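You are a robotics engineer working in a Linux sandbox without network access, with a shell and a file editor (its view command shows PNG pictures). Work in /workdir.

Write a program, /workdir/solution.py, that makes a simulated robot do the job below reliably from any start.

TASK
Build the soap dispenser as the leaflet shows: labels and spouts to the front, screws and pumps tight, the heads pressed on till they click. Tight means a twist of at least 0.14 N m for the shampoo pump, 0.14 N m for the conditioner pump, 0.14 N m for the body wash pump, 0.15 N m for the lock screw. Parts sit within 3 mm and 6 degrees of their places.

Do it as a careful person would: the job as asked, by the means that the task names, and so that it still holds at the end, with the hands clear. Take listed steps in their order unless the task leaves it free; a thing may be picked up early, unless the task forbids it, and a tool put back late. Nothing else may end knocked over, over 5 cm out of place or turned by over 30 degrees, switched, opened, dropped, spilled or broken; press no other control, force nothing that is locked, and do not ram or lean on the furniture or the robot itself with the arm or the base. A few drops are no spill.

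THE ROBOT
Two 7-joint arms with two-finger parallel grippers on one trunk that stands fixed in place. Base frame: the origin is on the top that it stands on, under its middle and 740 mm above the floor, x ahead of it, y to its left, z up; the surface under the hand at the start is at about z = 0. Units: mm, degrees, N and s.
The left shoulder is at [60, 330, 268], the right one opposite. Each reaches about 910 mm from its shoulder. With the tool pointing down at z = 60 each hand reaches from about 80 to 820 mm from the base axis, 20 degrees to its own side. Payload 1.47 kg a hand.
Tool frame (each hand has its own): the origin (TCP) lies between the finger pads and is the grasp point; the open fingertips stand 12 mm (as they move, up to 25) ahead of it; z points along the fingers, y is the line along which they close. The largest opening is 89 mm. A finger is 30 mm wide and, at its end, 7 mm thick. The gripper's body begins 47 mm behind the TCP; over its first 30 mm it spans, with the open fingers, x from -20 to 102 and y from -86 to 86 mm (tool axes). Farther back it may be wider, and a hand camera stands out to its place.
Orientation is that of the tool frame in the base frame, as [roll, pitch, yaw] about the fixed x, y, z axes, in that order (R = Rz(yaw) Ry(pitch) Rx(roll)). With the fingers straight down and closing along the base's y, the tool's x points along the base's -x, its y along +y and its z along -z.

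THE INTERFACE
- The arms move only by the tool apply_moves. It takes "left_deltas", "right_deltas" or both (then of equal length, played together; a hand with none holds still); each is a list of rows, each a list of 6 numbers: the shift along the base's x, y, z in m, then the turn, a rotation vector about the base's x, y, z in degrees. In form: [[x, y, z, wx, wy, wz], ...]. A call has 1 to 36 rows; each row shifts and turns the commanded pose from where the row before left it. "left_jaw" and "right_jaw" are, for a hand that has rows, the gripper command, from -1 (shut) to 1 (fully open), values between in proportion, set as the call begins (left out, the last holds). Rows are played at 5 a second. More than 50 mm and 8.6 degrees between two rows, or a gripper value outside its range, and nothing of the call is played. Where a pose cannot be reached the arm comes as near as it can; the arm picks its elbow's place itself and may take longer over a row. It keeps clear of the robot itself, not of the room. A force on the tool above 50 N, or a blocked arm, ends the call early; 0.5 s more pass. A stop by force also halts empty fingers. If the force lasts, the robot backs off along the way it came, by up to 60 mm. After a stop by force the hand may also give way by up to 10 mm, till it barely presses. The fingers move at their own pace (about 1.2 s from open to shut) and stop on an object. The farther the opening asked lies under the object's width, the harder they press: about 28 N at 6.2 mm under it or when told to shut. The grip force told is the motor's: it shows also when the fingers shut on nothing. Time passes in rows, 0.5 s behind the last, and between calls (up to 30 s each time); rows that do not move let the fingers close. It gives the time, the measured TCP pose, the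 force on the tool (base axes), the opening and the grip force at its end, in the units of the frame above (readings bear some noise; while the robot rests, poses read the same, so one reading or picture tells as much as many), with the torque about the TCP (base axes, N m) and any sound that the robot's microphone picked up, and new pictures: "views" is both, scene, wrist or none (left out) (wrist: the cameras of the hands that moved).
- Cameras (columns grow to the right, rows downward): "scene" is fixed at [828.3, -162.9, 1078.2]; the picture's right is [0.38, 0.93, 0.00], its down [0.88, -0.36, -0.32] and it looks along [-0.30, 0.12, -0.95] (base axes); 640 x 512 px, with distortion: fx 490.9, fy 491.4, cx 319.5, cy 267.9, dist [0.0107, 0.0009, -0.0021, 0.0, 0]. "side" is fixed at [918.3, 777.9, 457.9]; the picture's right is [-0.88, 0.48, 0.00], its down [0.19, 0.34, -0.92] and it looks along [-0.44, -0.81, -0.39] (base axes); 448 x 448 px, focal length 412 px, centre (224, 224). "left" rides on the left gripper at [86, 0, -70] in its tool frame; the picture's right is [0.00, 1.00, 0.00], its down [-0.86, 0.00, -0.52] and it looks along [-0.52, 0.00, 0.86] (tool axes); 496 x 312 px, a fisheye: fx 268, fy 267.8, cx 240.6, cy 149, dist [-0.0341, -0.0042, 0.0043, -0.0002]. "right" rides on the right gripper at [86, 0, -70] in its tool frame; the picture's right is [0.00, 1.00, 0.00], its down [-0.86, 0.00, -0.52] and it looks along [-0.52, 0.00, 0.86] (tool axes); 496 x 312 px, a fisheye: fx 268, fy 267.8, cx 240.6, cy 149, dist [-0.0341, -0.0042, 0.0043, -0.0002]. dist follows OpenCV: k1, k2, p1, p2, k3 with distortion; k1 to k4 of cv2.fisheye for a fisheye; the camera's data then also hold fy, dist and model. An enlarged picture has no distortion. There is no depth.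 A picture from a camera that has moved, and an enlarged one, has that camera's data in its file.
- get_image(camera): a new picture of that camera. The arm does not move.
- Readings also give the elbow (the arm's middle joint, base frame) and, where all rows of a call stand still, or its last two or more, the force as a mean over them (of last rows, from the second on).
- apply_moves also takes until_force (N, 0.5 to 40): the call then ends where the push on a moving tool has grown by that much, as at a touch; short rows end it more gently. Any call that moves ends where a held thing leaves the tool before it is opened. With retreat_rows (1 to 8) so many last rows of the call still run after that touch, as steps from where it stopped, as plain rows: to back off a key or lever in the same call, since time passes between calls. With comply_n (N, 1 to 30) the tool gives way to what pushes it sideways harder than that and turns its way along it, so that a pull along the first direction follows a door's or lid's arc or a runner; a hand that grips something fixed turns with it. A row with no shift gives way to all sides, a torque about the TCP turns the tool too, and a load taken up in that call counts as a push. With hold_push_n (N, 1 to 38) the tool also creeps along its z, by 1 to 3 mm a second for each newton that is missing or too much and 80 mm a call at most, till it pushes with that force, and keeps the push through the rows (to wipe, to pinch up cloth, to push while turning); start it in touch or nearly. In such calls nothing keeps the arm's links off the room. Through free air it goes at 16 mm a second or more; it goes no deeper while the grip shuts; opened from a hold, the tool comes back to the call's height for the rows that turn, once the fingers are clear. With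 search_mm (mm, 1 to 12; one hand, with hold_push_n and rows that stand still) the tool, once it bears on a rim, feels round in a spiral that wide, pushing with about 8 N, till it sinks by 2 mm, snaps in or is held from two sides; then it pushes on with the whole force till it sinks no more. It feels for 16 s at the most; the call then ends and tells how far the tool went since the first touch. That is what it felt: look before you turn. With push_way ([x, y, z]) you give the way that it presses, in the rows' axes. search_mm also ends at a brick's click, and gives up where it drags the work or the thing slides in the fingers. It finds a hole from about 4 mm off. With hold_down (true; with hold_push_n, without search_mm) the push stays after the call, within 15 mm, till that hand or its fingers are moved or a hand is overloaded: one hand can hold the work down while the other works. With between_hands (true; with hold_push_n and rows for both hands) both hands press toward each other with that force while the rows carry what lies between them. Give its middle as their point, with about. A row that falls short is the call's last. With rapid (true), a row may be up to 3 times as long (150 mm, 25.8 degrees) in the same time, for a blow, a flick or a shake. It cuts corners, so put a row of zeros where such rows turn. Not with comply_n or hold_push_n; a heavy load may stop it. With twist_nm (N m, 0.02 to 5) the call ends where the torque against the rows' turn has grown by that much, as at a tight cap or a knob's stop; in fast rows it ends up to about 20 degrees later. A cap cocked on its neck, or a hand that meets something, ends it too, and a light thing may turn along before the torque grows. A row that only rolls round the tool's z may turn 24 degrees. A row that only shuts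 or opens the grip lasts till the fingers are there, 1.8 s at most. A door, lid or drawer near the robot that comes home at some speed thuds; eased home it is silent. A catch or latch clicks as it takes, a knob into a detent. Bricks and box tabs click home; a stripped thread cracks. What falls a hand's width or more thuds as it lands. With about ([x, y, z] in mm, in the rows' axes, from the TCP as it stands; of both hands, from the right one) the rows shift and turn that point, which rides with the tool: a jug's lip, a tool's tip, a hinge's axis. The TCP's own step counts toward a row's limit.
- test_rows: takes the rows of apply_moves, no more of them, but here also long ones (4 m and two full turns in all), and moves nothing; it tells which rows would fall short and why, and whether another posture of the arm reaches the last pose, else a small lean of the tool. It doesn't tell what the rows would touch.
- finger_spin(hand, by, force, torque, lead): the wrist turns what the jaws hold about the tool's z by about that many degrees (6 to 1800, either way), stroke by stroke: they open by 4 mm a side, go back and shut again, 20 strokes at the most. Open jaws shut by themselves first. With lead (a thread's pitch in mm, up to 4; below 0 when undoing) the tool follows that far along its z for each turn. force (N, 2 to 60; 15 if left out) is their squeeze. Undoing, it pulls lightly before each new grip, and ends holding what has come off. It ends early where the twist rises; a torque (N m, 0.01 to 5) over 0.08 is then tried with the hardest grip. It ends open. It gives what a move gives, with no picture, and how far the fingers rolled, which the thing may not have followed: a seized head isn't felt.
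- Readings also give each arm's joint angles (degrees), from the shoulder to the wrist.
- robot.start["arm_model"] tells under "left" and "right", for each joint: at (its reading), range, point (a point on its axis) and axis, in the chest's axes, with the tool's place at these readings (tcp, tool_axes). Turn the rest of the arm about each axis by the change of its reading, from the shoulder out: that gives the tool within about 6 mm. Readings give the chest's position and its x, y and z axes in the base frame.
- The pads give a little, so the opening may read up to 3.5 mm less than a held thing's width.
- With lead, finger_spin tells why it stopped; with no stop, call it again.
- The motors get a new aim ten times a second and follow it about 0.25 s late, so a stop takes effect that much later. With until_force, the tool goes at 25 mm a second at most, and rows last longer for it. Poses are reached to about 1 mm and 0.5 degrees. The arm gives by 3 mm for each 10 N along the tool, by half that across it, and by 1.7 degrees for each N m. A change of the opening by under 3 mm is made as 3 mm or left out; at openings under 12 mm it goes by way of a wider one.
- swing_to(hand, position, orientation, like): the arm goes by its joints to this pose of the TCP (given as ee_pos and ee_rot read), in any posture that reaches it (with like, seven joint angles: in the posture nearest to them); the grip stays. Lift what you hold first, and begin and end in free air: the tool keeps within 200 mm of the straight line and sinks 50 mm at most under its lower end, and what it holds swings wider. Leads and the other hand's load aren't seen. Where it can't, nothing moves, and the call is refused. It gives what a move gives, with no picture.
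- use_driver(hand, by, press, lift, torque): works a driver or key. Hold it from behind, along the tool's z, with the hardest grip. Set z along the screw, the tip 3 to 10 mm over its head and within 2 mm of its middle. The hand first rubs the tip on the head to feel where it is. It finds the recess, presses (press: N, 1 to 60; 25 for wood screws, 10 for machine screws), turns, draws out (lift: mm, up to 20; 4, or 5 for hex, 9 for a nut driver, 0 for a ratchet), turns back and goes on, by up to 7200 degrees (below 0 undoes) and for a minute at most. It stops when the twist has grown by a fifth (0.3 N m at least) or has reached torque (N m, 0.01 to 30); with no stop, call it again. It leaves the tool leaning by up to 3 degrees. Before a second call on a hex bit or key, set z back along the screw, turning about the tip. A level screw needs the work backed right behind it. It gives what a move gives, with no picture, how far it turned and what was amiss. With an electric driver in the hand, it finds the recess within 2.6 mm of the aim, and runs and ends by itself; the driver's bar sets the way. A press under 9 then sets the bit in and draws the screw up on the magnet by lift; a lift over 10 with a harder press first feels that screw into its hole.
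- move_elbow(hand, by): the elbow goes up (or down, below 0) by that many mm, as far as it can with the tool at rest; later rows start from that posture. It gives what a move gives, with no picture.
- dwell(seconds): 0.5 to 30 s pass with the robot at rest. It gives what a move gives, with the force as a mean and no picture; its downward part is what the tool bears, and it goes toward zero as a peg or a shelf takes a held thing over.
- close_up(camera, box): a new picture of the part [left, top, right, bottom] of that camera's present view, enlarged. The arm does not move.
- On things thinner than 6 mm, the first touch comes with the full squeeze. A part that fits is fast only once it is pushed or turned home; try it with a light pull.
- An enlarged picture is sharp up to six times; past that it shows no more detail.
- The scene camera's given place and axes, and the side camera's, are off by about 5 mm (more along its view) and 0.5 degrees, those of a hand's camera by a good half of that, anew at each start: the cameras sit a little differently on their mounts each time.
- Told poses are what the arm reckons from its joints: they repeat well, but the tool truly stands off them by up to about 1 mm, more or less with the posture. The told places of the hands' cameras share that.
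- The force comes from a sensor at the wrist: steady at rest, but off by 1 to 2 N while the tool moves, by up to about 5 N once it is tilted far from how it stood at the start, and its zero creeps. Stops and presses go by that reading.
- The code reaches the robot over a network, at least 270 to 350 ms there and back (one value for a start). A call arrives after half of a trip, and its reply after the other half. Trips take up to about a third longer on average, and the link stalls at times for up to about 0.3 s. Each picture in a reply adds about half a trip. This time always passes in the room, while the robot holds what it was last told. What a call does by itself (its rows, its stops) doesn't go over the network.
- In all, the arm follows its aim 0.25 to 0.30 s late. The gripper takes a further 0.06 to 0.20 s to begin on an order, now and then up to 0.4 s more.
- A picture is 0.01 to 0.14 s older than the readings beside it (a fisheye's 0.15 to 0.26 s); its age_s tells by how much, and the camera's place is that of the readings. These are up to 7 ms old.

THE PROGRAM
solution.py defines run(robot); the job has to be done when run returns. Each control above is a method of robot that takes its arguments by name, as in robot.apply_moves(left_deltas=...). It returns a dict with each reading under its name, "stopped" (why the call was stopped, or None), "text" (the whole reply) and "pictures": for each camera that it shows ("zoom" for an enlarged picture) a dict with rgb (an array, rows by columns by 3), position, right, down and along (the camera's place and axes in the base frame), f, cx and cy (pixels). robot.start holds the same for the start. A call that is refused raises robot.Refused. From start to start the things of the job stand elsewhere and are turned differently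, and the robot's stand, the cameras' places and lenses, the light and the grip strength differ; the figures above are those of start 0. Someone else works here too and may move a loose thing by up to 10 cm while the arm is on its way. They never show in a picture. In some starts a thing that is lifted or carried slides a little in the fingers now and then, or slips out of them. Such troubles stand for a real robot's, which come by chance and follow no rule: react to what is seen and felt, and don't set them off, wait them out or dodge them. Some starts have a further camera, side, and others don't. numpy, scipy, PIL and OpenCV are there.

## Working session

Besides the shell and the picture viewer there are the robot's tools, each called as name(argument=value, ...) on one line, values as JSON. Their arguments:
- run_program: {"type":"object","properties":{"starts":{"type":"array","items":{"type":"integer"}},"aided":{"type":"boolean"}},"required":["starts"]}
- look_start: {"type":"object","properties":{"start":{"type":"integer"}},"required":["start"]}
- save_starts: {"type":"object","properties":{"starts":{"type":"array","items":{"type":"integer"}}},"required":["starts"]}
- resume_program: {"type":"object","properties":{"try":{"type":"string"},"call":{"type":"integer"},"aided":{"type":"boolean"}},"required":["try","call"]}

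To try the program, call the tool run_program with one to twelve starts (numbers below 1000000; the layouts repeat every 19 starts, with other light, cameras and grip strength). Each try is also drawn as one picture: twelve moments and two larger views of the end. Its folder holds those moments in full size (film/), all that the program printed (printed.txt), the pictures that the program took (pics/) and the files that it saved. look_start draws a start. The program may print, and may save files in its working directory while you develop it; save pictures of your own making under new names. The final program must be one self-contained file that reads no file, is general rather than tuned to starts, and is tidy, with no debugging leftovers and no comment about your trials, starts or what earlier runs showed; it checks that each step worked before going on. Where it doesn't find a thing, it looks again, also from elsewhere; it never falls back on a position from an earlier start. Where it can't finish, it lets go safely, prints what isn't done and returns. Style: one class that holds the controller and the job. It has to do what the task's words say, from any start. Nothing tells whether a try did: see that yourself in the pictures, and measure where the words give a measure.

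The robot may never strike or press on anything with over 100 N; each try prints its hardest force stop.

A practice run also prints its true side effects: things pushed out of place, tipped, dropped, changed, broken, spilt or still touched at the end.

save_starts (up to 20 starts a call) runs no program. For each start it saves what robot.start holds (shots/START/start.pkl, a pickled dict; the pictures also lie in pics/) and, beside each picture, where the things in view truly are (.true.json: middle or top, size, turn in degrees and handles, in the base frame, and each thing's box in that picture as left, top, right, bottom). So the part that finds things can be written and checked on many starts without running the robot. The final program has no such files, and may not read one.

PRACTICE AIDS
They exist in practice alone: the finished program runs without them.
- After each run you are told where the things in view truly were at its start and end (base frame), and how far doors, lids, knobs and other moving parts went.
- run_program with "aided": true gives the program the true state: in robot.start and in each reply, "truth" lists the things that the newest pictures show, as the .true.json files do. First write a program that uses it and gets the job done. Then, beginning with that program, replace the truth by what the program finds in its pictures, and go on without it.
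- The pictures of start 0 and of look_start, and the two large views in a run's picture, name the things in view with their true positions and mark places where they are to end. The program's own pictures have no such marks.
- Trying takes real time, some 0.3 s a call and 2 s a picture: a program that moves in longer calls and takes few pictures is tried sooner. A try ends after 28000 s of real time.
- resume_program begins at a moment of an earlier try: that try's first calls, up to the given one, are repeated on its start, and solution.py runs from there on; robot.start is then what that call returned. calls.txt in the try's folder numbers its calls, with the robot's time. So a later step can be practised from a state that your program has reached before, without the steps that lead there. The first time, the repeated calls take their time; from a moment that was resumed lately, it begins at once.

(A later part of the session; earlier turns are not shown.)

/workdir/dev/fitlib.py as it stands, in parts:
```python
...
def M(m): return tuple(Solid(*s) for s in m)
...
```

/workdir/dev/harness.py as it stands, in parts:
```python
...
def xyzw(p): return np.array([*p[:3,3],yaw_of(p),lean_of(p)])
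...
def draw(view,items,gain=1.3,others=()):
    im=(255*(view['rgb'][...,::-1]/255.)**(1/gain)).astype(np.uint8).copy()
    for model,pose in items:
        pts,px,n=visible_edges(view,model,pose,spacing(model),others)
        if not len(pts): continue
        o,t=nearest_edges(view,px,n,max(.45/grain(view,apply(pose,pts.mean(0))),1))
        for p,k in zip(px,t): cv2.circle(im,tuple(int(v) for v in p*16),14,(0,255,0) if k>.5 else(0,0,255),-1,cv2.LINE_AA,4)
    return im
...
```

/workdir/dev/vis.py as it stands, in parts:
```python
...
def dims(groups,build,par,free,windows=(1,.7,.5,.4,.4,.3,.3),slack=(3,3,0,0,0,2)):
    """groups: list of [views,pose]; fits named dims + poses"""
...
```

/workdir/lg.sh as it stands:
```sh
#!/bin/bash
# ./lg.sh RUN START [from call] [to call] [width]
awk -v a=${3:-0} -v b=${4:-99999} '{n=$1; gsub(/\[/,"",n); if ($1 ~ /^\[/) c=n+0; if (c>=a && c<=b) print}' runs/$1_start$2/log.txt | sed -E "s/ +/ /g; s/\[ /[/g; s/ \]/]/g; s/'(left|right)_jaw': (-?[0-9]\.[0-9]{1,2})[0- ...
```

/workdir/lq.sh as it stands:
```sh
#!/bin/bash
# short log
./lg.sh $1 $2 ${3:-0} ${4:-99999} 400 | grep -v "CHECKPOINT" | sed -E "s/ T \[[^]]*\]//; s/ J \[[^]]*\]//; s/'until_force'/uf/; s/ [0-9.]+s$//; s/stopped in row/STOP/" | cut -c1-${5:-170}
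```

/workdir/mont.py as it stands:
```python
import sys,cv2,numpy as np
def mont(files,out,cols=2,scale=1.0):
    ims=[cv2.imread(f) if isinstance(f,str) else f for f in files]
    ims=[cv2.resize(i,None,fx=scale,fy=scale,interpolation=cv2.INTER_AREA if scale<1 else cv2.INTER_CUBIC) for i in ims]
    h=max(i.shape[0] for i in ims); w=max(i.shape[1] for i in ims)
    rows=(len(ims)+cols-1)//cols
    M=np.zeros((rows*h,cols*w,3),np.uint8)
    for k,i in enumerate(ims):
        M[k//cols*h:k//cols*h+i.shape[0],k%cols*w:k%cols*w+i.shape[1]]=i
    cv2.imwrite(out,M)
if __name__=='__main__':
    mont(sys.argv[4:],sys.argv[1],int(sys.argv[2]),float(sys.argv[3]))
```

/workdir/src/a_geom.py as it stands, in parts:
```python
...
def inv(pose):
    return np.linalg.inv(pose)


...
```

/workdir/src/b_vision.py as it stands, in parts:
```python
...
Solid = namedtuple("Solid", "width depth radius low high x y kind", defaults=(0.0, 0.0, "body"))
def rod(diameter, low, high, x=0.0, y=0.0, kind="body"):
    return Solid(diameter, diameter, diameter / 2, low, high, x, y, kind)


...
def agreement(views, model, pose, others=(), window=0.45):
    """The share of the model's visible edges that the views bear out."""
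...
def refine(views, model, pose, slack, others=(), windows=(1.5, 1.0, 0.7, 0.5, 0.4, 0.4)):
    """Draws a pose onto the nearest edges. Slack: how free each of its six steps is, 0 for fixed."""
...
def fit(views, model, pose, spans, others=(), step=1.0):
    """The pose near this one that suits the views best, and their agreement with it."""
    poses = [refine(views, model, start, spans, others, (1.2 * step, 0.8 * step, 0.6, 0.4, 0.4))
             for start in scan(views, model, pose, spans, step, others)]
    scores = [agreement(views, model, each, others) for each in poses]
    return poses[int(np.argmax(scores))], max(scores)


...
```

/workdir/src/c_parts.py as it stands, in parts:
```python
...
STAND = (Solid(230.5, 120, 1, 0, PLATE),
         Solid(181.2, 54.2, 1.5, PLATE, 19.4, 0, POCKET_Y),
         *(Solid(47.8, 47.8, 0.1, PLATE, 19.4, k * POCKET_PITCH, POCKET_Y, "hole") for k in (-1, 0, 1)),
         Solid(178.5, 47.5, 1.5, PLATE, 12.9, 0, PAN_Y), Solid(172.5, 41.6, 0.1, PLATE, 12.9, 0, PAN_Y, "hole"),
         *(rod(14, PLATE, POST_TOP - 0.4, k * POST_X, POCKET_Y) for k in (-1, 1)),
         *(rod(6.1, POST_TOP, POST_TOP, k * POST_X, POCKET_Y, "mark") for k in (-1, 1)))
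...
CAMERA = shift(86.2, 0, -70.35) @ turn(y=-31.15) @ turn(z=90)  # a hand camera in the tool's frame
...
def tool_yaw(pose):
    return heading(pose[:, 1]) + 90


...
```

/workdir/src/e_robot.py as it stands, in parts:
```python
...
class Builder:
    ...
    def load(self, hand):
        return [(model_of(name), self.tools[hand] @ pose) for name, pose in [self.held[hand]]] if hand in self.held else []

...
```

View /tmp/m.png

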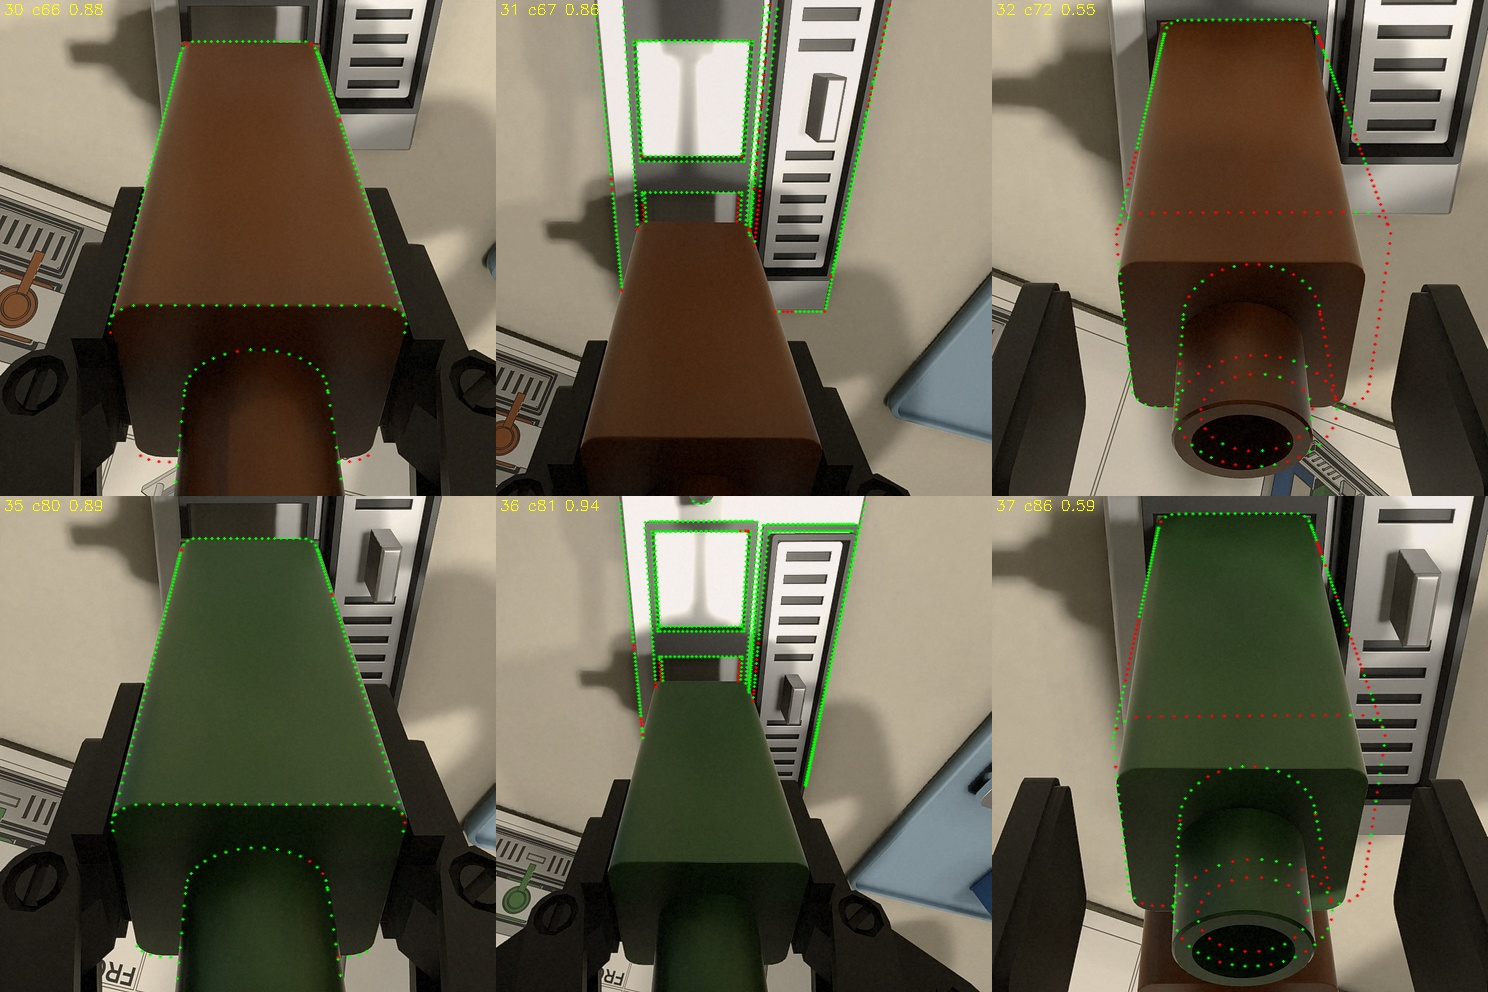

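```bash
cd /workdir && python3 - <<'EOF'
import cv2,numpy as np
ims=[]
for f in ['runs/012_start21/pics/011_zoom.png','runs/012_start21/pics/013_zoom.png','runs/012_start21/pics/016_zoom.png','runs/012_start21/pics/018_zoom.png','runs/012_start21/pics/068_zoom.png','runs/012_start21/pics/046_zoom.png']:
    im=cv2.imread(f); im=(255*(im/255.)**(1/1.4)).astype(np.uint8); ims.append(cv2.resize(im,(640,640),interpolation=cv2.INTER_CUBIC))
cv2.imwrite('/tmp/m.png',np.vstack([np.hstack(ims[:3]),np.hstack(ims[3:])]))
EOF
```

```text
(no output)
```

View /tmp/m.png

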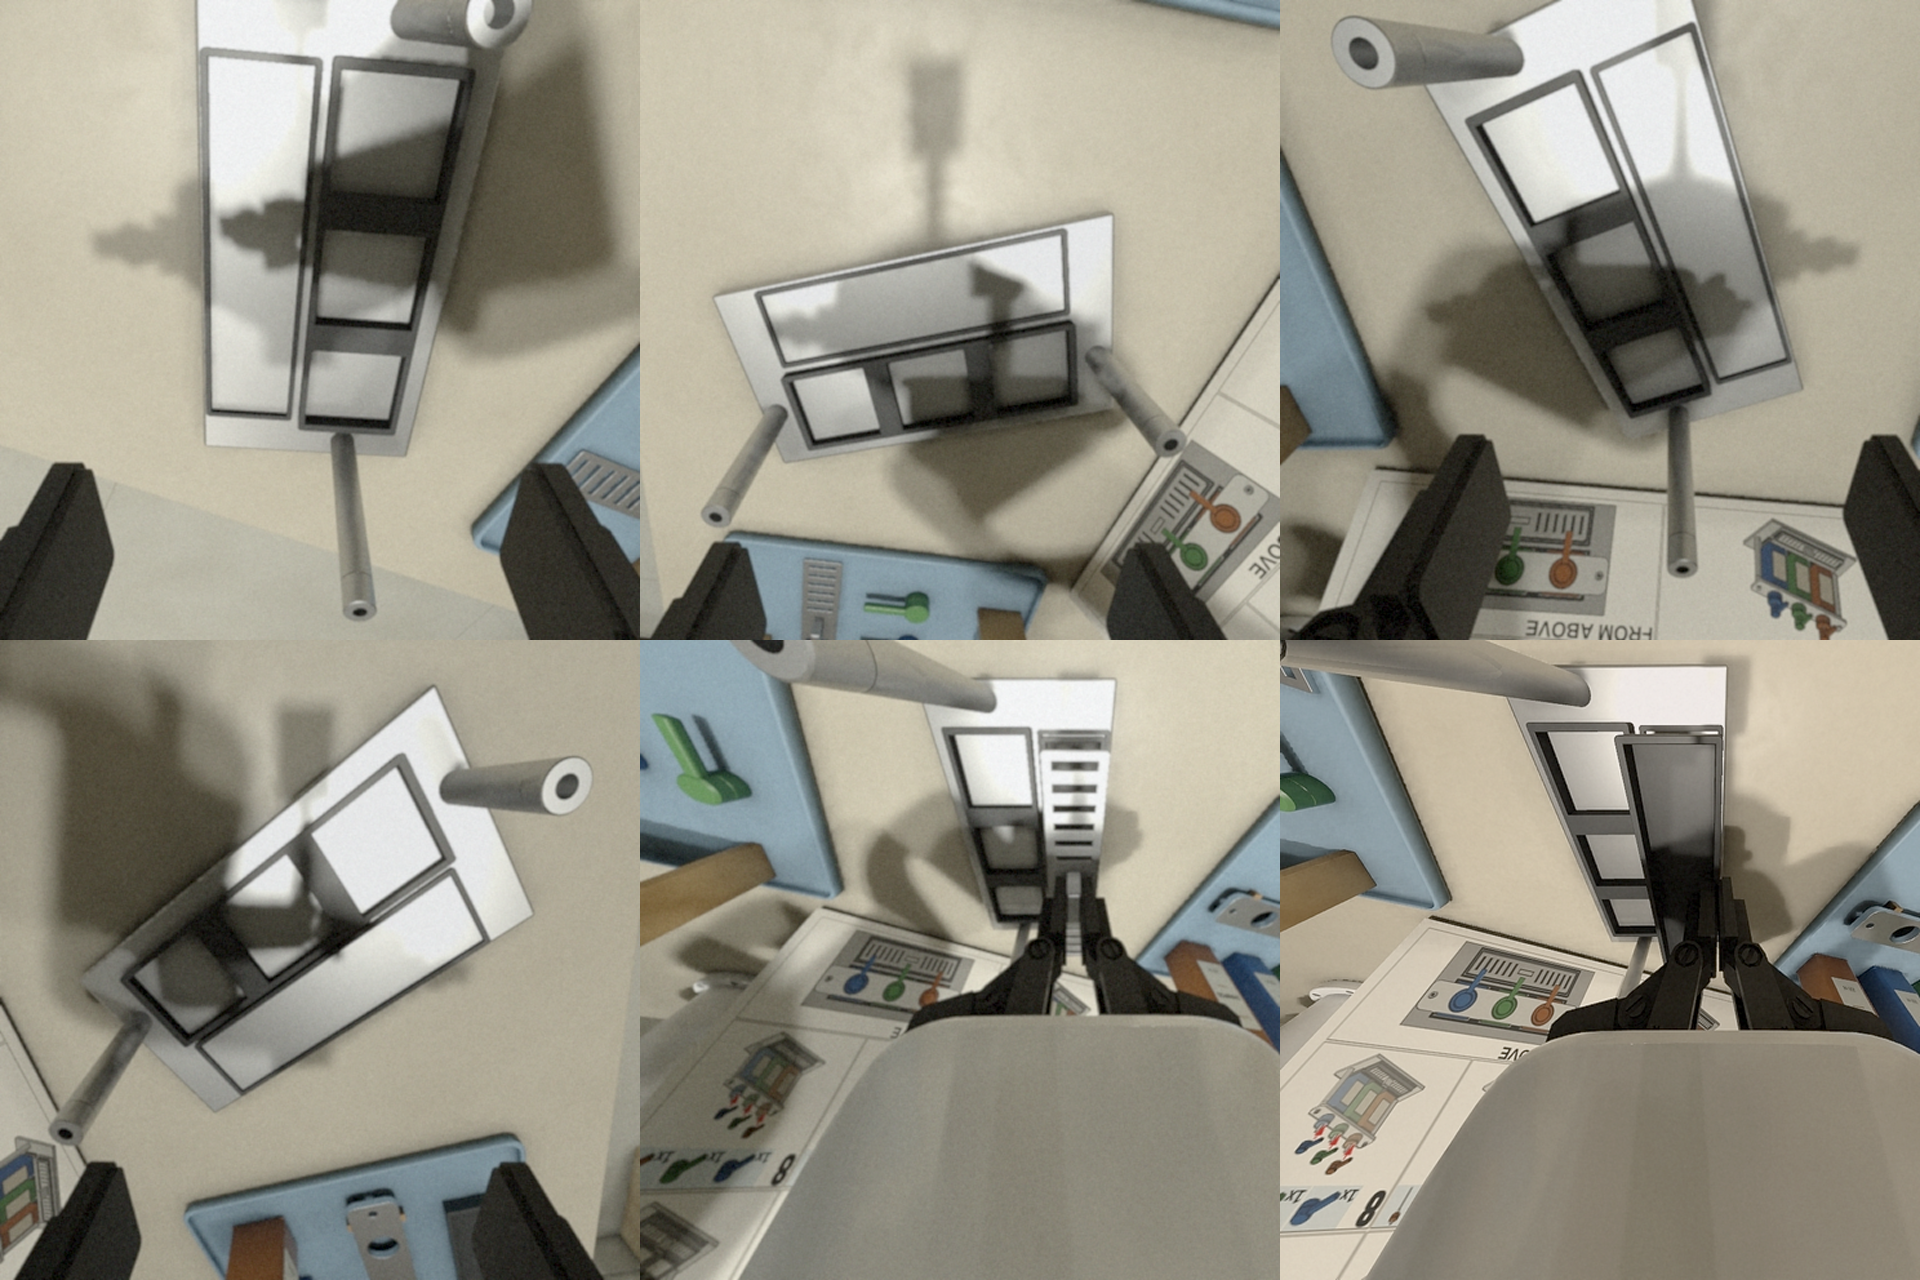

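```bash
cd /workdir && python3 - <<'EOF'
import pickle,json,numpy as np,math
s=pickle.load(open('shots/2/start.pkl','rb'))
for h in ('left',):
    m=s['arm_model'][h]
    for k,v in m.items():
        if isinstance(v,list) and isinstance(v[0],dict):
            for j in v: print(j)
        else: print(k,v)
T=json.load(open('shots/2/pics/000_scene.true.json'))
T=T if isinstance(T,list) else T['things']
print([t['name'] for t in T]); print(T[0])
for k in range(19):
    T={}
    for c in('scene','side','left','right'):
        try: L=json.load(open(f'shots/{k}/pics/000_{c}.true.json'))
        except: continue
        L=L if isinstance(L,list) else L['things']
        for t in L: T[(t['name'],tuple(t['centre']))]=t
    T=list(T.values())
    tray=[t for t in T if 'tray' in t['name'] and t['centre'][1]>0][0]; st=[t for t in T if 'stand' in t['name']][0]
    a=math.radians(tray['yaw']); R=np.array([[math.cos(a),math.sin(a)],[-math.sin(a),math.cos(a)]])
    out=[]
    for t in T:
        if 'screw' in t['name']:
            p=R@(np.array(t['centre'][:2])-tray['centre'][:2])-[20,-108]
            if abs(abs(p[0])-22)>2.5 or abs(p[1])>2.5: out.append((p.round().tolist(),t['centre'][2],t['yaw']-tray['yaw'],t['tilt'],t['size']))
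    a=math.radians(st['yaw']); d=lambda x,sy:np.hypot(st['centre'][0]+x*math.cos(a)-20*math.sin(a)-60,st['centre'][1]+x*math.sin(a)+20*math.cos(a)-sy)
    print(k,st['centre'][:2],st['yaw'],'Lpost',round(max(d(105,330),d(-105,330))),'Lfl',round(max(d(62,330),d(-62,330))),'Rfl',round(max(d(62,-330),d(-62,-330))),'tray',tray['centre'][:2],out)
EOF
```

```text
at [61.49, -27.31, -23.81, 124.07, -10.8, 81.41, -138.27]
range [[-175.0, 175.0], [-116.0, 118.0], [-175.0, 175.0], [-3.0, 181.0], [-175.0, 175.0], [-95.0, 178.0], [-175.0, 175.0]]
point [[60.0, 330.0, 0.0], [60.0, 330.0, 0.0], [-4.2, 448.1, 260.4], [34.8, 420.7, 282.4], [305.8, 198.6, 306.3], [305.8, 198.6, 306.3], [362.5, 148.1, 209.3]]
axis [[0.0, 0.0, -1.0], [0.8787, 0.4774, 0.0], [0.219, -0.4032, -0.8885], [0.6327, 0.7519, -0.1852], [-0.738, 0.6579, 0.15], [0.6655, 0.7464, 0.0001], [0.0004, -0.0005, 1.0]]
slides [False, False, False, False, False, False, False]
tcp [362.4, 148.2, 59.5]
tool_axes [[-1.0, -0.0001, 0.0004], [-0.0001, 1.0, 0.0005], [-0.0004, 0.0005, -1.0]]
['dispenser stand', 'shampoo flask', 'body wash flask', 'conditioner flask', 'drip grid', 'bottle yoke', 'drip pan', 'shampoo pump', 'body wash pump', 'conditioner pump', 'shampoo pump head', 'conditioner pump head', 'lock screw', 'body wash pump head', 'lock screw', 'soap dispenser leaflet']
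{'name': 'dispenser stand', 'centre': [488.0, -3.0, 58.0], 'size': [230.0, 120.0, 115.0], 'yaw': 22.0, 'tilt': 0, 'foot_top_z': [0.0, 115.0], 'box': [275, 218, 390, 336]}
0 [496.0, 10.0] 102.0 Lpost 612 Lfl 577 Rfl 566 tray [497.0, 302.0] []
1 [492.0, 5.0] 111.0 Lpost 623 Lfl 585 Rfl 549 tray [499.0, 299.0] []Traceback (most recent call last):
  File "<stdin>", line 20, in <module>
IndexError: list index out of range
```

```bash
cd /workdir && ./lq.sh 012 4 24 999 330 | grep -v "^[0-9]* fit.*STAND" | tail -32
```

```text
32 l 20 {jaw -0.29} t112 [595.7 449.9 165.9] y88 l0.2 F [0. 0.1 -0.2] gap 30.8 0.0 
33 fit14 KEY [590.99 447.25 4. -91.8 0.] d [2.13 -4.45 0. 0. 0. -0.02] score 0.67
34 l 2 t115 [591.3 446.8 143.8] y88 l0.3 F [-0.1 0.3 0.1] gap 30.8 0.1 
35 l 7 {uf: 6} t117 [591. 447.1 121.4] y88 l0.3 F [-0.3 0.2 0.] gap 30.8 0.1 
36 l 3 {jaw -1.0} t119 [591.1 447.1 121.5] y88 l0.3 F [-0.3 0.3 0.1] gap 18.1 27.6 
37 TRUE hex key [591.0, 446.0, 80.0] 88.0 tilt 0
37 l 7 t121 [591.3 447.1 141.7] y88 l0.3 F [-0.2 0.3 -0.6] gap 18.1 28.3 
38 TRUE hex key [591.0, 446.0, 110.0] 88.0 tilt 0
38 l 3 t123 [591.6 446.6 171.8] y88 l0.3 F [-0.3 0.3 -0.5] gap 18.1 28.4 
39 TRUE hex key [548.0, 80.0, 216.0] -38.0 tilt 0
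39 l 20 t128 [549.3 80.6 277.5] y-38 l0.2 F [-0.1 0.2 -0.8] gap 18.1 28.2 
40 fit15 ? [549.05 80.67 254.52 141.7 0.2] d [0.15 0.07 0.02 0.04 0.03 0.01] score 0.72
40 fit16 ? [549.61 80.27 255.93 141.7 1.31] d [-0.53 0.04 1.43 0.1 1.54 0.01] score 0.77
41 TRUE hex key [549.0, 81.0, 196.0] -38.0 tilt 0
41 l 5 t131 [550. 81.5 257.4] y-38 l0.2 F [-0.2 0.2 -0.7] gap 18.1 27.6 
43 TRUE hex key [548.0, 81.0, 189.0] -178.0 tilt 0
43 TRUE screw [([549.0, 81.0, 120.0], 0)]
43 l use_driver {'by': 3000, 'press': 10, 'lift': 5, 'torque': 0.28} t190 [547.7 81.2 250.4] y182 l0.3 F [0.3 -0.1 -0.9] gap 18.1 27.6 {'turned': 461.0}
43 TEXT turned: 461.0
44 TRUE hex key [547.0, 81.0, 190.0] -178.0 tilt 0
45 TRUE hex key [550.0, 81.0, 189.0] -178.0 tilt 0
45 l 3 t192 [549.9 81.7 250.6] y182 l0.2 F [0.2 0.1 -0.8] gap 18.1 27.6 
46 TRUE dispenser stand [460.0, 25.0, 58.0] 23.0 tilt 0
46 TRUE hex key [552.0, 81.0, 188.0] 27.0 tilt 1
46 TRUE screw [([548.0, 83.0, 120.0], 0)]
46 l use_driver {'by': 3000, 'press': 10, 'lift': 5, 'torque': 0.28} t255 [553.3 81.9 248.6] y28 l0.1 F [-0.1 0.1 0.] gap 18.1 27.7 the bit has found {'turned': 0.0}
46 TEXT turned: 0.0 / stopped: the bit has found no recess
48 TRUE hex key [551.0, 81.0, 203.0] 27.0 tilt 1
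48 l 7 t258 [552.8 82.1 264.] y28 l0.1 F [-0.1 0.4 -0.9] gap 18.1 27.6 
49 fit17 ? [552.48 81.92 241.1 -152.48 0.75] d [0.29 -0.04 0.01 -0.23 -0.8 -0.05] score 0.80
49 fit18 ? [553.53 82.5 244.63 -152.51 2.18] d [-0.91 -0.06 3.53 -0.17 -2.25 -0.08] score 0.79
50 fit19 SCREW [547.7 83.23 105.98 -39.18 0.69] d [-1.98 0.57 -3.07 0. -0. 0.] score 0.91
```

```bash
cd /workdir && python3 - <<'EOF'
import pickle,json,numpy as np,math
for k in range(19):
    T={}
    for c in('scene','side','left','right'):
        try: L=json.load(open(f'shots/{k}/pics/000_{c}.true.json'))
        except: continue
        L=L if isinstance(L,list) else L['things']
        for t in L: T[(t['name'],tuple(t['centre']))]=t
    T=list(T.values())
    g=[t for t in T if 'grid' in t['name']]; st=[t for t in T if 'stand' in t['name']][0]
    out=[(t['centre'],t['yaw'],t['tilt'],t['size']) for t in T if 'screw' in t['name']]
    a=math.radians(st['yaw']); d=lambda x,sy:np.hypot(st['centre'][0]+x*math.cos(a)-20*math.sin(a)-60,st['centre'][1]+x*math.sin(a)+20*math.cos(a)-sy)
    print(k,[int(v) for v in st['centre'][:2]],int(st['yaw']),'Lp',round(max(d(105,330),d(-105,330))),'Lf',round(max(d(62,330),d(-62,330))),'Rf',round(max(d(62,-330),d(-62,-330))),'gy',g and g[0]['yaw'],[([int(v) for v in c],int(y),t) for c,y,t,s in out])
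EOF
./lq.sh 012 4 14 31 330 | tail -22; ./lq.sh 012 0 28 999 330 | grep  "use_driver\|TEXT\|TRUE\|search" | tail -16
```

```text
0 [496, 10] 102 Lp 612 Lf 577 Rf 566 gy 93.0 [([603, 349, 16], 93, 0), ([605, 305, 16], 93, 0)]
1 [492, 5] 111 Lp 623 Lf 585 Rf 549 gy 88.0 [([608, 337, 16], 88, 0), ([607, 293, 16], 88, 0)]
2 [488, -3] 22 Lp 586 Lf 560 Rf 604 gy 91.0 [([590, 353, 16], 91, 0), ([607, 307, 8], -35, 82)]
3 [449, 70] 9 Lp 538 Lf 503 Rf 620 gy 89.0 [([592, 350, 16], 89, 0), ([643, 336, 4], 127, 82)]
4 [460, 23] 22 Lp 550 Lf 522 Rf 599 gy 88.0 [([589, 398, 16], 88, 0), ([588, 354, 16], 88, 0)]
5 [478, -14] -83 Lp 634 Lf 601 Rf 574 gy 86.0 [([602, 331, 16], 86, 0), ([599, 287, 16], 86, 0)]
6 [537, -1] 110 Lp 659 Lf 622 Rf 579 gy 87.0 [([640, 335, 16], 87, 0), ([653, 295, 16], 61, 0)]
7 [503, -38] -155 Lp 645 Lf 622 Rf 590 gy 86.0 [([607, 339, 16], 86, 0), ([604, 295, 16], 86, 0)]
8 [484, 55] 145 Lp 610 Lf 567 Rf 571 gy 90.0 [([595, 395, 16], 90, 0), ([578, 351, 8], 45, 82)]
9 [561, 32] 153 Lp 689 Lf 646 Rf 632 gy 93.0 [([648, 399, 16], 93, 0), ([650, 355, 16], 93, 0)]
10 [557, -82] -82 Lp 739 Lf 705 Rf 596 gy 91.0 [([645, 251, 16], -171, 0), ([632, 209, 16], 91, 0)]
11 [539, 96] -17 Lp 635 Lf 592 Rf 692 gy 92.0 [([639, 404, 16], 92, 0), ([655, 348, 16], -95, 0)]
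12 [528, 6] -34 Lp 674 Lf 631 Rf 619 gy 89.0 [([657, 332, 16], -177, 0), ([642, 294, 16], 89, 0)]
13 [551, 50] -37 Lp 672 Lf 629 Rf 659 gy 90.0 [([633, 407, 16], 90, 0), ([633, 363, 16], 90, 0)]
14 [423, -34] 29 Lp 534 Lf 516 Rf 533 gy 90.0 [([516, 294, 8], -139, 82)]
15 [525, -105] 145 Lp 744 Lf 701 Rf 533 gy 93.0 [([654, 251, 16], 93, 0), ([648, 185, 8], -67, 82)]
16 [536, 51] -105 Lp 607 Lf 590 Rf 672 gy 90.0 [([633, 407, 16], 90, 0), ([633, 363, 16], 90, 0)]
17 [537, 77] -111 Lp 581 Lf 570 Rf 691 gy 87.0 [([641, 434, 16], 87, 0), ([638, 390, 16], 87, 0)]
18 [558, -124] 32 Lp 691 Lf 674 Rf 598 gy 93.0 [([636, 256, 16], 93, 0), ([656, 214, 8], -143, 82)]
20 l 7 {uf: 6} t82 [588.4 355.3 47.8] y28 l0.2 F [-0.2 0.4 -0.2] gap 24.0 0.0 
21 TRUE screw [([588.0, 354.0, 16.0], 1)]
21 l 3 {jaw -1.0} t84 [588.4 355.3 47.9] y28 l0.2 F [-0.3 0.3 -0.2] gap 10.0 27.8 
22 TRUE screw [([588.0, 354.0, 36.0], 1)]
22 l 6 t86 [589.1 354.8 68.3] y28 l0.2 F [-0.3 0.3 -0.2] gap 10.0 28.1 
23 TRUE screw [([549.0, 80.0, 162.0], 1)]
23 l 13 t90 [550.6 80.6 194.3] y-38 l0.3 F [-0.1 0.3 -0.1] gap 10.0 28.1 
24 fit10 ? [550.3 80.45 172.1 -38.47 0.66] d [-0.02 -0.21 0.01 -0.46 -0.07 -0.] score 0.75
24 fit11 ? [549.3 81.3 172.07 -38.45 2.58] d [-1.33 -0.17 -0.03 -0.54 2.26 0.04] score 0.91
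25 fit12 STAND [459.21 23.62 -0.07 21.57 0.] d [-1.26 0.72 -0.07 0. 0. 0.01] score 0.88
26 TRUE screw [([550.0, 80.0, 131.0], 3)]
26 l 5 t94 [549.9 80.5 163.4] y-38 l2.6 F [-0.3 0.2 -0.2] gap 10.0 28.0 
27 TRUE screw [([550.0, 80.0, 127.0], 2)]
27 l 9 {uf: 4.0} t97 [549.9 80.6 159.] y-38 l2.5 F [-0.3 0.2 0.6] gap 10.0 27.8 STOP 6 ( 
27 short a screw 4.9
28 TRUE screw [([549.0, 81.0, 121.0], 0)]
28 l 3 {'hold_push_n': 8, 'search_mm': 3} t102 [549.7 81.5 153.3] y-39 l2.0 F [-0.1 0.2 0.7] gap 8.9 27.5 STOP 3 ( {'the left tool went since the first touch': [-1.2, 1.7, -5.8]}
28 TEXT the left tool went since the first touch: [-1.2, 1.7, -5.8] / STOP 3 (left hand): it sank and bears again, or is held from two sides; the commanded pose is now the measured one
29 l 3 {jaw -0.55} t104 [549.6 81.5 153.3] y-39 l2.1 F [-0.2 0.4 -0.1] gap 20.0 0.1 
30 l 5 t106 [549.5 81.5 198.6] y-39 l2.1 F [-0.1 0.2 -0.2] gap 20.0 0.1 
31 fit13 SCREW [547.86 82.38 107.04 -39.18 0.69] d [-1.33 -0.01 -2.02 0. -0. 0.] score 0.93
31 plan key left 0.33 180
28 TRUE screw [([456.0, 107.0, 131.0], 2)]
29 TRUE screw [([456.0, 107.0, 127.0], 2)]
30 TRUE dispenser stand [495.0, 12.0, 58.0] 102.0 tilt 0
30 TRUE screw [([454.0, 110.0, 121.0], 0)]
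30 l 3 {'hold_push_n': 8, 'search_mm': 3} t102 [452.8 111.1 153.7] y-17 l1.7 F [0.5 0.2 0.4] gap 8.4 28.3 STOP 3 ( {'the left tool went since the first touch': [-2.7, 3.4, -6.1]}
30 TEXT the left tool went since the first touch: [-2.7, 3.4, -6.1] / STOP 3 (left hand): it sank and bears again, or is held from two sides; the commanded pose is now the measured one
39 TRUE hex key [602.0, 397.0, 80.0] 93.0 tilt 0
40 TRUE hex key [602.0, 397.0, 110.0] 93.0 tilt 0
41 TRUE hex key [455.0, 107.0, 215.0] -17.0 tilt 0
43 TRUE hex key [455.0, 107.0, 195.0] -17.0 tilt 0
45 TRUE hex key [457.0, 109.0, 189.0] -25.0 tilt 1
45 l use_driver {'by': 3000, 'press': 10, 'lift': 5, 'torque': 0.28} t193 [455.7 110. 250.6] y-25 l0.8 F [0. 0.3 0.4] gap 18.0 27.8 the bit has found {'turned': 0.0}
45 TEXT turned: 0.0 / stopped: the bit has found no recess
47 TRUE hex key [456.0, 109.0, 204.0] -25.0 tilt 1
```

```bash
cd /workdir && cat dev/fitlib.py dev/vis.py; nproc; ls runs
```

```text
exec(open('/workdir/dev/vis.py').read())
def six(p): return np.array([*p[:3,3],*Rotation.from_matrix(p[:3,:3]).as_rotvec(degrees=True)])
def M(m): return tuple(Solid(*s) for s in m)
def load(run):
    F=pickle.load(open(glob.glob(f'/workdir/runs/{run}*/fits.pkl')[0],'rb'))
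    for f in F:
        f['model']=M(f['model']); f['others']=[(M(m),p) for m,p in f['others']]
        for v in f['views']:
            v['screens']=[(M(m),p) for m,p in v['screens']]; v['image']=cv2.GaussianBlur(v['rgb'].astype(np.float32),(0,0),.9); v['fields']={}
    return F
import sys,pickle,glob,time; sys.path.insert(0,'/workdir')
from mont import mont
for f in sorted(glob.glob('/workdir/src/[a-d]_*.py')): exec(compile(open(f).read(),f,'exec'))
np.set_printoptions(suppress=True,precision=2,linewidth=160)
def draw(view,items,gain=1.3,scale=1,others=()):
    im=(255*(view['rgb'][...,::-1]/255.)**(1/gain)).astype(np.uint8).copy()
    if scale!=1: im=cv2.resize(im,None,fx=scale,fy=scale,interpolation=cv2.INTER_CUBIC)
    for model,pose in items:
        pts,px,n=visible_edges(view,model,pose,spacing(model),others)
        if not len(pts): continue
        o,t=nearest_edges(view,px,n,max(.45/grain(view,apply(pose,pts.mean(0))),1))
        for p,k in zip(px,t): cv2.circle(im,tuple(int(v) for v in((p+.5)*scale-.5)*16),14,(0,255,0) if k>.5 else(0,0,255),-1,cv2.LINE_AA,4)
    return im
def xyzw(p): return np.array([*p[:3,3],yaw_of(p),lean_of(p)])
def dims(groups,build,par,free,windows=(1,.7,.5,.4,.4,.3,.3),slack=(3,3,0,0,0,2)):
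    """groups: list of [views,pose]; fits named dims + poses"""
    par=dict(par); slack=np.array(slack,float)
    for w in windows:
        A=[];b=[];W=[]; m=build(**par); st=spacing(m); n=len(free)+6*len(groups)
        for gi,(views,pose) in enumerate(groups):
            for v in views:
                eye=apply(inv(pose),v['pose'][:3,3]); P,T,s=contour(m,eye,st); s[s]=in_sight(v,apply(pose,P[s]))
                pts,px,nn=visible_edges(v,m,pose,st)
                if len(pts)<5: continue
                win=max(w/grain(v,apply(pose,pts.mean(0))),1.5); o,t=nearest_edges(v,px,nn,win)
                R=np.zeros((len(pts),n)); R[:,len(free)+6*gi:len(free)+6*gi+6]=np.einsum('ni,nij->nj',nn,motion(v,pts,pose))*slack
                for k,f in enumerate(free):
                    for e in(1e-4,-1e-4):
                        P2=contour(build(**{**par,f:par[f]+e}),eye,st)[0]
                        if len(P2)==len(P) and np.abs(P2-P).max()<.01: R[:,k]=((project(v,apply(pose,P2[s]))-px)*nn).sum(1)/e; break
                A.append(R);b.append(o);W.append(t/(1+(o/(.4*win))**2))
        A=np.vstack(A);b=np.concatenate(b);W=np.concatenate(W)
        x=np.linalg.solve(A.T@(A*W[:,None])+np.eye(n)*3,A.T@(W*b))
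        for k,f in enumerate(free): par[f]+=x[k]
        for gi,g in enumerate(groups): g[1]=g[1]@nudge(x[len(free)+6*gi:len(free)+6*gi+6]*slack)
    print({k:round(float(v),2) for k,v in par.items()},'rms px',round(float(np.sqrt((W*b*b).sum()/W.sum())),2))
    return par
2
002_start9
003_start1
004_start1
005_start10
005_start11
005_start14
005_start15
005_start17
005_start2
005_start3
005_start6
006_start2
007_start0
008_start0
009_start0
010_start0
011_start0
011_start1
011_start4
011_start5
012_start0
012_start1
012_start10
012_start21
012_start25
012_start26
012_start27
012_start28
012_start3
012_start4
012_start5
```

```bash
cd /workdir && cat > dev/b1.py <<'EOF'
exec(open('/workdir/dev/fitlib.py').read())
# stand fits with free z and tilt: error against the calibration's stand
for run in ['012_start1/','012_start3/','012_start21/','012_start27/','012_start28/','012_start5/']:
    F=load(run[:-1]+'/..'+'/'+run[:-1]) if 0 else None
    F=pickle.load(open(f'/workdir/runs/{run}fits.pkl','rb'))
    for f in F:
        f['model']=M(f['model']); f['others']=[(M(m),p) for m,p in f['others']]
        for v in f['views']:
            v['screens']=[(M(m),p) for m,p in v['screens']]; v['image']=cv2.GaussianBlur(v['rgb'].astype(np.float32),(0,0),.9); v['fields']={}
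    print(run)
    for k,f in enumerate(F):
        if k<18 or len(f['model'])!=len(STAND): continue
        v=f['views'][0]; tool=v['told']@inv(CAMERA)
        p,s=fit([v],STAND,f['start'],(3,3,3,0,0,1),f['others'])
        q=refine([v],STAND,p,(3,3,3,.3,.3,1),f['others'])
        print(k,'cam z',round(v['pose'][2,3]),'yaw',round(tool_yaw(tool)),v.get('model'),'old',xyzw(f['pose'])[:4],round(f['score'],2),'z free',xyzw(p)[:4],round(s,2),'tilt',xyzw(q),round(agreement([v],STAND,q,f['others']),2))
EOF
python3 dev/b1.py; grep -h mount runs/012_start{1,3,21,27,28,5}/log.txt | grep -v "File\|b.mount\|line"| cut -c1-150
```

```text
012_start1/
21 cam z 214 yaw 111 None old [492.93   5.15   0.55 111.44] 0.9 z free [492.9    5.18   0.78 111.45] 0.89 tilt [492.92   5.18   0.73 111.45   0.17] 0.89
012_start3/
21 cam z 211 yaw 9 None old [449.6   69.34   0.76   8.69] 0.86 z free [449.66  69.37   0.99   8.69] 0.86 tilt [449.67  69.36   1.     8.69   0.11] 0.86
012_start21/
21 cam z 146 yaw 21 None old [487.56  -2.53   0.57  21.7 ] 0.92 z free [487.61  -2.59   0.72  21.71] 0.92 tilt [487.69  -2.6    0.86  21.63   0.26] 0.93
26 cam z 164 yaw 21 None old [488.89  -2.83   0.2   21.32] 0.76 z free [488.87  -2.76   0.04  21.32] 0.77 tilt [488.96  -2.77   0.1   21.32   0.1 ] 0.76
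31 cam z 209 yaw 22 None old [488.09  -3.36   0.46  21.54] 0.86 z free [488.1   -3.35   0.55  21.54] 0.86 tilt [488.13  -3.33   0.61  21.56   0.12] 0.87
36 cam z 210 yaw 21 None old [487.84  -3.5    0.61  21.56] 0.94 z free [487.84  -3.49   0.69  21.55] 0.94 tilt [487.86  -3.49   0.65  21.56   0.13] 0.94
41 cam z 211 yaw 22 None old [486.79  -3.46   0.56  21.36] 0.8 z free [486.78  -3.48   0.51  21.37] 0.8 tilt [486.85  -3.4    0.59  21.41   0.17] 0.81
012_start27/
21 cam z 148 yaw -35 None old [483.33  53.19   0.15 144.38] 0.84 z free [483.35  53.22   0.23 144.37] 0.83 tilt [483.54  53.27   0.47 144.45   0.22] 0.82
26 cam z 160 yaw -36 fisheye old [485.39  54.     0.13 144.51] 0.79 z free [485.    53.95  -0.4  144.54] 0.83 tilt [485.31  54.03   0.15 144.63   0.22] 0.83
31 cam z 212 yaw 144 None old [483.15  53.62   0.24 144.68] 0.88 z free [483.15  53.62   0.31 144.68] 0.88 tilt [483.15  53.63   0.33 144.66   0.04] 0.88
36 cam z 212 yaw -35 None old [481.01  56.18   0.27 144.77] 0.58 z free [480.17  54.9    4.21 144.86] 0.6 tilt [480.05  54.9    4.95 144.7    0.04] 0.68
41 cam z 212 yaw 145 None old [482.74  53.47   0.23 144.31] 0.66 z free [483.76  52.75   0.64 144.27] 0.78 tilt [484.09  52.83   0.22 144.48   0.12] 0.76
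012_start28/
21 cam z 149 yaw -27 None old [560.34  31.76   0.27 152.55] 0.76 z free [560.57  32.12   0.79 152.48] 0.78 tilt [560.66  32.08   0.76 152.51   0.17] 0.78
26 cam z 169 yaw -27 None old [560.02  30.53  -0.67 153.13] 0.66 z free [559.72  30.1   -1.84 153.07] 0.72 tilt [559.71  29.98  -2.02 153.1    0.14] 0.72
31 cam z 210 yaw -27 None old [560.24  33.15   0.05 152.59] 0.75 z free [560.21  32.96   0.49 152.68] 0.8 tilt [560.23  32.56   1.27 152.81   0.08] 0.83
36 cam z 212 yaw -27 None old [560.59  31.82   0.08 153.15] 0.82 z free [560.56  31.78   0.52 153.14] 0.82 tilt [560.58  31.79   0.38 153.13   0.05] 0.81
012_start5/
21 cam z 151 yaw 97 None old [479.48 -14.02  -0.08 -82.99] 0.8 z free [479.18 -14.02  -0.6  -83.17] 0.83 tilt [478.77 -13.99  -0.09 -83.4    0.02] 0.79
26 cam z 166 yaw -83 None old [478.97 -14.04   0.73 -83.09] 0.76 z free [478.61 -14.1    1.59 -83.04] 0.8 tilt [478.53 -14.21   1.83 -83.13   0.19] 0.81
31 cam z 215 yaw 97 None old [478.94 -14.55   0.69 -82.9 ] 0.76 z free [478.95 -14.77   0.58 -82.9 ] 0.79 tilt [478.72 -14.74   0.68 -83.02   0.03] 0.76
36 cam z 214 yaw 97 None old [478.61 -14.52   0.61 -83.  ] 0.66 z free [479.01 -14.39  -1.93 -82.99] 0.63 tilt [478.55 -14.4   -1.09 -83.11   0.04] 0.57
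41 cam z 214 yaw 97 None old [477.93 -14.91   0.29 -83.53] 0.71 z free [477.86 -14.95  -0.87 -83.57] 0.84 tilt [477.89 -14.94  -0.73 -83.56   0.07] 0.83
[14 147] mount [-1.07  0.58 -2.54  0.1  -0.08 -0.05] stand [491.58   5.71   0.   111.42   0.  ] [0.66, 0.8, 0.73, 0.85]
[24 240] mount [-1.35  0.79  0.2  -0.19 -0.09 -0.02] stand [492.81   4.58   0.   111.44   0.  ] [0.82, 0.83, 0.88, 0.84]
[14 144] mount [-2.1  -0.97 -5.41 -0.03 -0.01  0.01] stand [449.35  69.78   0.     8.96   0.  ] [0.86, 0.85, 0.84, 0.74]
[24 244] mount [-0.74 -0.93  0.7   0.35 -0.05  0.02] stand [449.39  70.07   0.     8.75   0.  ] [0.76, 0.89, 0.72, 0.85]
[14 147] mount [-1.6  -4.26 -3.25 -0.26  0.28  0.21] stand [488.72  -2.9    0.    21.34   0.  ] [0.85, 0.79, 0.88, 0.75]
[23 239] mount [-1.85 -2.63  1.77 -0.02 -0.19 -0.09] stand [487.71  -2.88   0.    21.59   0.  ] [0.82, 0.91, 0.73, 0.87]
[14 151] mount [ 1.08 -2.38  3.24 -0.05  0.16  0.05] stand [485.51  54.28   0.   144.66   0.  ] [0.77, 0.87, 0.9, 0.83]
[25 259] mount [-0.2  -1.69  0.53 -0.06  0.09  0.05] stand [483.42  53.66   0.   144.71   0.  ] [0.87, 0.86, 0.82, 0.92]
[14 146] mount [ 3.91 -3.05 -6.55  0.34 -0.57 -0.38] stand [560.91  30.69   0.   153.55   0.  ] [0.57, 0.67, 0.81, 0.75]
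[23 233] mount [ 0.71 -1.06  0.49  0.42 -0.   -0.02] stand [560.62  32.13   0.   152.88   0.  ] [0.77, 0.88, 0.73, 0.9]
[15 148] mount [ 1.32  0.87 -2.91  0.34 -0.16 -0.1 ] stand [478.63 -14.2    0.   -83.22   0.  ] [0.74, 0.9, 0.73, 0.84]
[25 246] mount [-1.85  0.56 -1.14  0.19  0.24  0.15] stand [478.29 -14.4    0.   -83.26   0.  ] [0.87, 0.77, 0.83, 0.86]
```

```bash
cd /workdir && sed -i 's#glob.glob(f./workdir/runs/{run}\*/fits.pkl.)\[0\]#(glob.glob(f"/workdir/runs/{run}/fits.pkl")+glob.glob(f"/workdir/runs/{run}*/fits.pkl"))[0]#' dev/fitlib.py && cat > dev/b2.py <<'EOF'
exec(open('/workdir/dev/fitlib.py').read())
G=[]
for run in ['012_start1','012_start3','012_start21','012_start27','012_start28','012_start5','012_start25','012_start26','012_start4']:
    F=load(run)
    for k,f in enumerate(F):
        if len(f['model'])==len(STAND) and len(f['views'])==1 and f['spans'][0]==1:
            v=f['views'][0]; p=refine([v],STAND,f['pose'],(2,2,2,1,1,1)); s=agreement([v],STAND,p)
            if s>.75 and v.get('model') is None: G.append([[v],p])
print(len(G))
def build(L,W,H,fw,fd,ft,py,pw,pp,aw,ad,at,ay,iw,id,pd,px,pt,hd,qy):
    return (Solid(L,W,1,0,H),Solid(fw,fd,1.5,H,ft,0,py),*(Solid(pw,pw,.1,H,ft,k*pp,py,'hole') for k in(-1,0,1)),
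     Solid(aw,ad,1.5,H,at,0,ay),Solid(iw,id,.1,H,at,0,ay,'hole'),*(rod(pd,H,pt,k*px,qy) for k in(-1,1)),*(rod(hd,pt+.2,pt+.2,k*px,qy,'mark') for k in(-1,1)))
par=dict(L=230,W=120,H=9.8,fw=181.2,fd=54.2,ft=19.4,py=20,pw=47.8,pp=62.5,aw=178.5,ad=47.5,at=12.9,ay=-34.4,iw=172.5,id=41.6,pd=14,px=104.9,pt=115,hd=6.1,qy=20)
free=[k for k in par if k not in('L',)]
G=G[::2]
par=dims(G,build,par,free,windows=(.7,.5,.4,.4,.3),slack=(3,3,3,1,1,1))
pickle.dump((par,[([{k:x for k,x in g[0][0].items()}],g[1]) for g in G[:8]]),open('/tmp/b2.pkl','wb'))
m=build(**par)
for g in G[:30]: print(round(agreement(g[0],m,g[1]),2),end=' ')
ims=[draw(g[0][0],[(m,g[1])],scale=1.4) for g in G[0:30:5]]
cv2.imwrite('/tmp/m.png',np.vstack([np.hstack(ims[:3]),np.hstack(ims[3:6])]))
EOF
time python3 dev/b2.py
```

```text
50
{'L': 230.0, 'W': 119.39, 'H': 10.53, 'fw': 180.88, 'fd': 54.12, 'ft': 19.95, 'py': 19.7, 'pw': 47.57, 'pp': 62.27, 'aw': 178.13, 'ad': 47.5, 'at': 13.49, 'ay': -34.57, 'iw': 172.02, 'id': 41.33, 'pd': 13.94, 'px': 104.58, 'pt': 115.46, 'hd': 6.07, 'qy': 19.54} rms px 0.32
0.82 0.83 0.91 0.89 0.85 0.87 0.81 0.8 0.88 0.93 0.91 0.91 0.88 0.88 0.86 0.89 0.83 0.89 0.82 0.89 0.88 0.91 0.87 0.85 0.88 Traceback (most recent call last):
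  File "/workdir/dev/b2.py", line 21, in <module>
    cv2.imwrite('/tmp/m.png',np.vstack([np.hstack(ims[:3]),np.hstack(ims[3:6])]))
                             ~~~~~~~~~^^^^^^^^^^^^^^^^^^^^^^^^^^^^^^^^^^^^^^^^^^
    return _nx.concatenate(arrs, 0, dtype=dtype, casting=casting)
           ~~~~~~~~~~~~~~~^^^^^^^^^^^^^^^^^^^^^^^^^^^^^^^^^^^^^^^
ValueError: all the input array dimensions except for the concatenation axis must match exactly, but along dimension 1, the array at index 0 has size 2082 and the array at index 1 has size 1388

real	0m37.611s
user	0m33.442s
sys	0m5.082s
```

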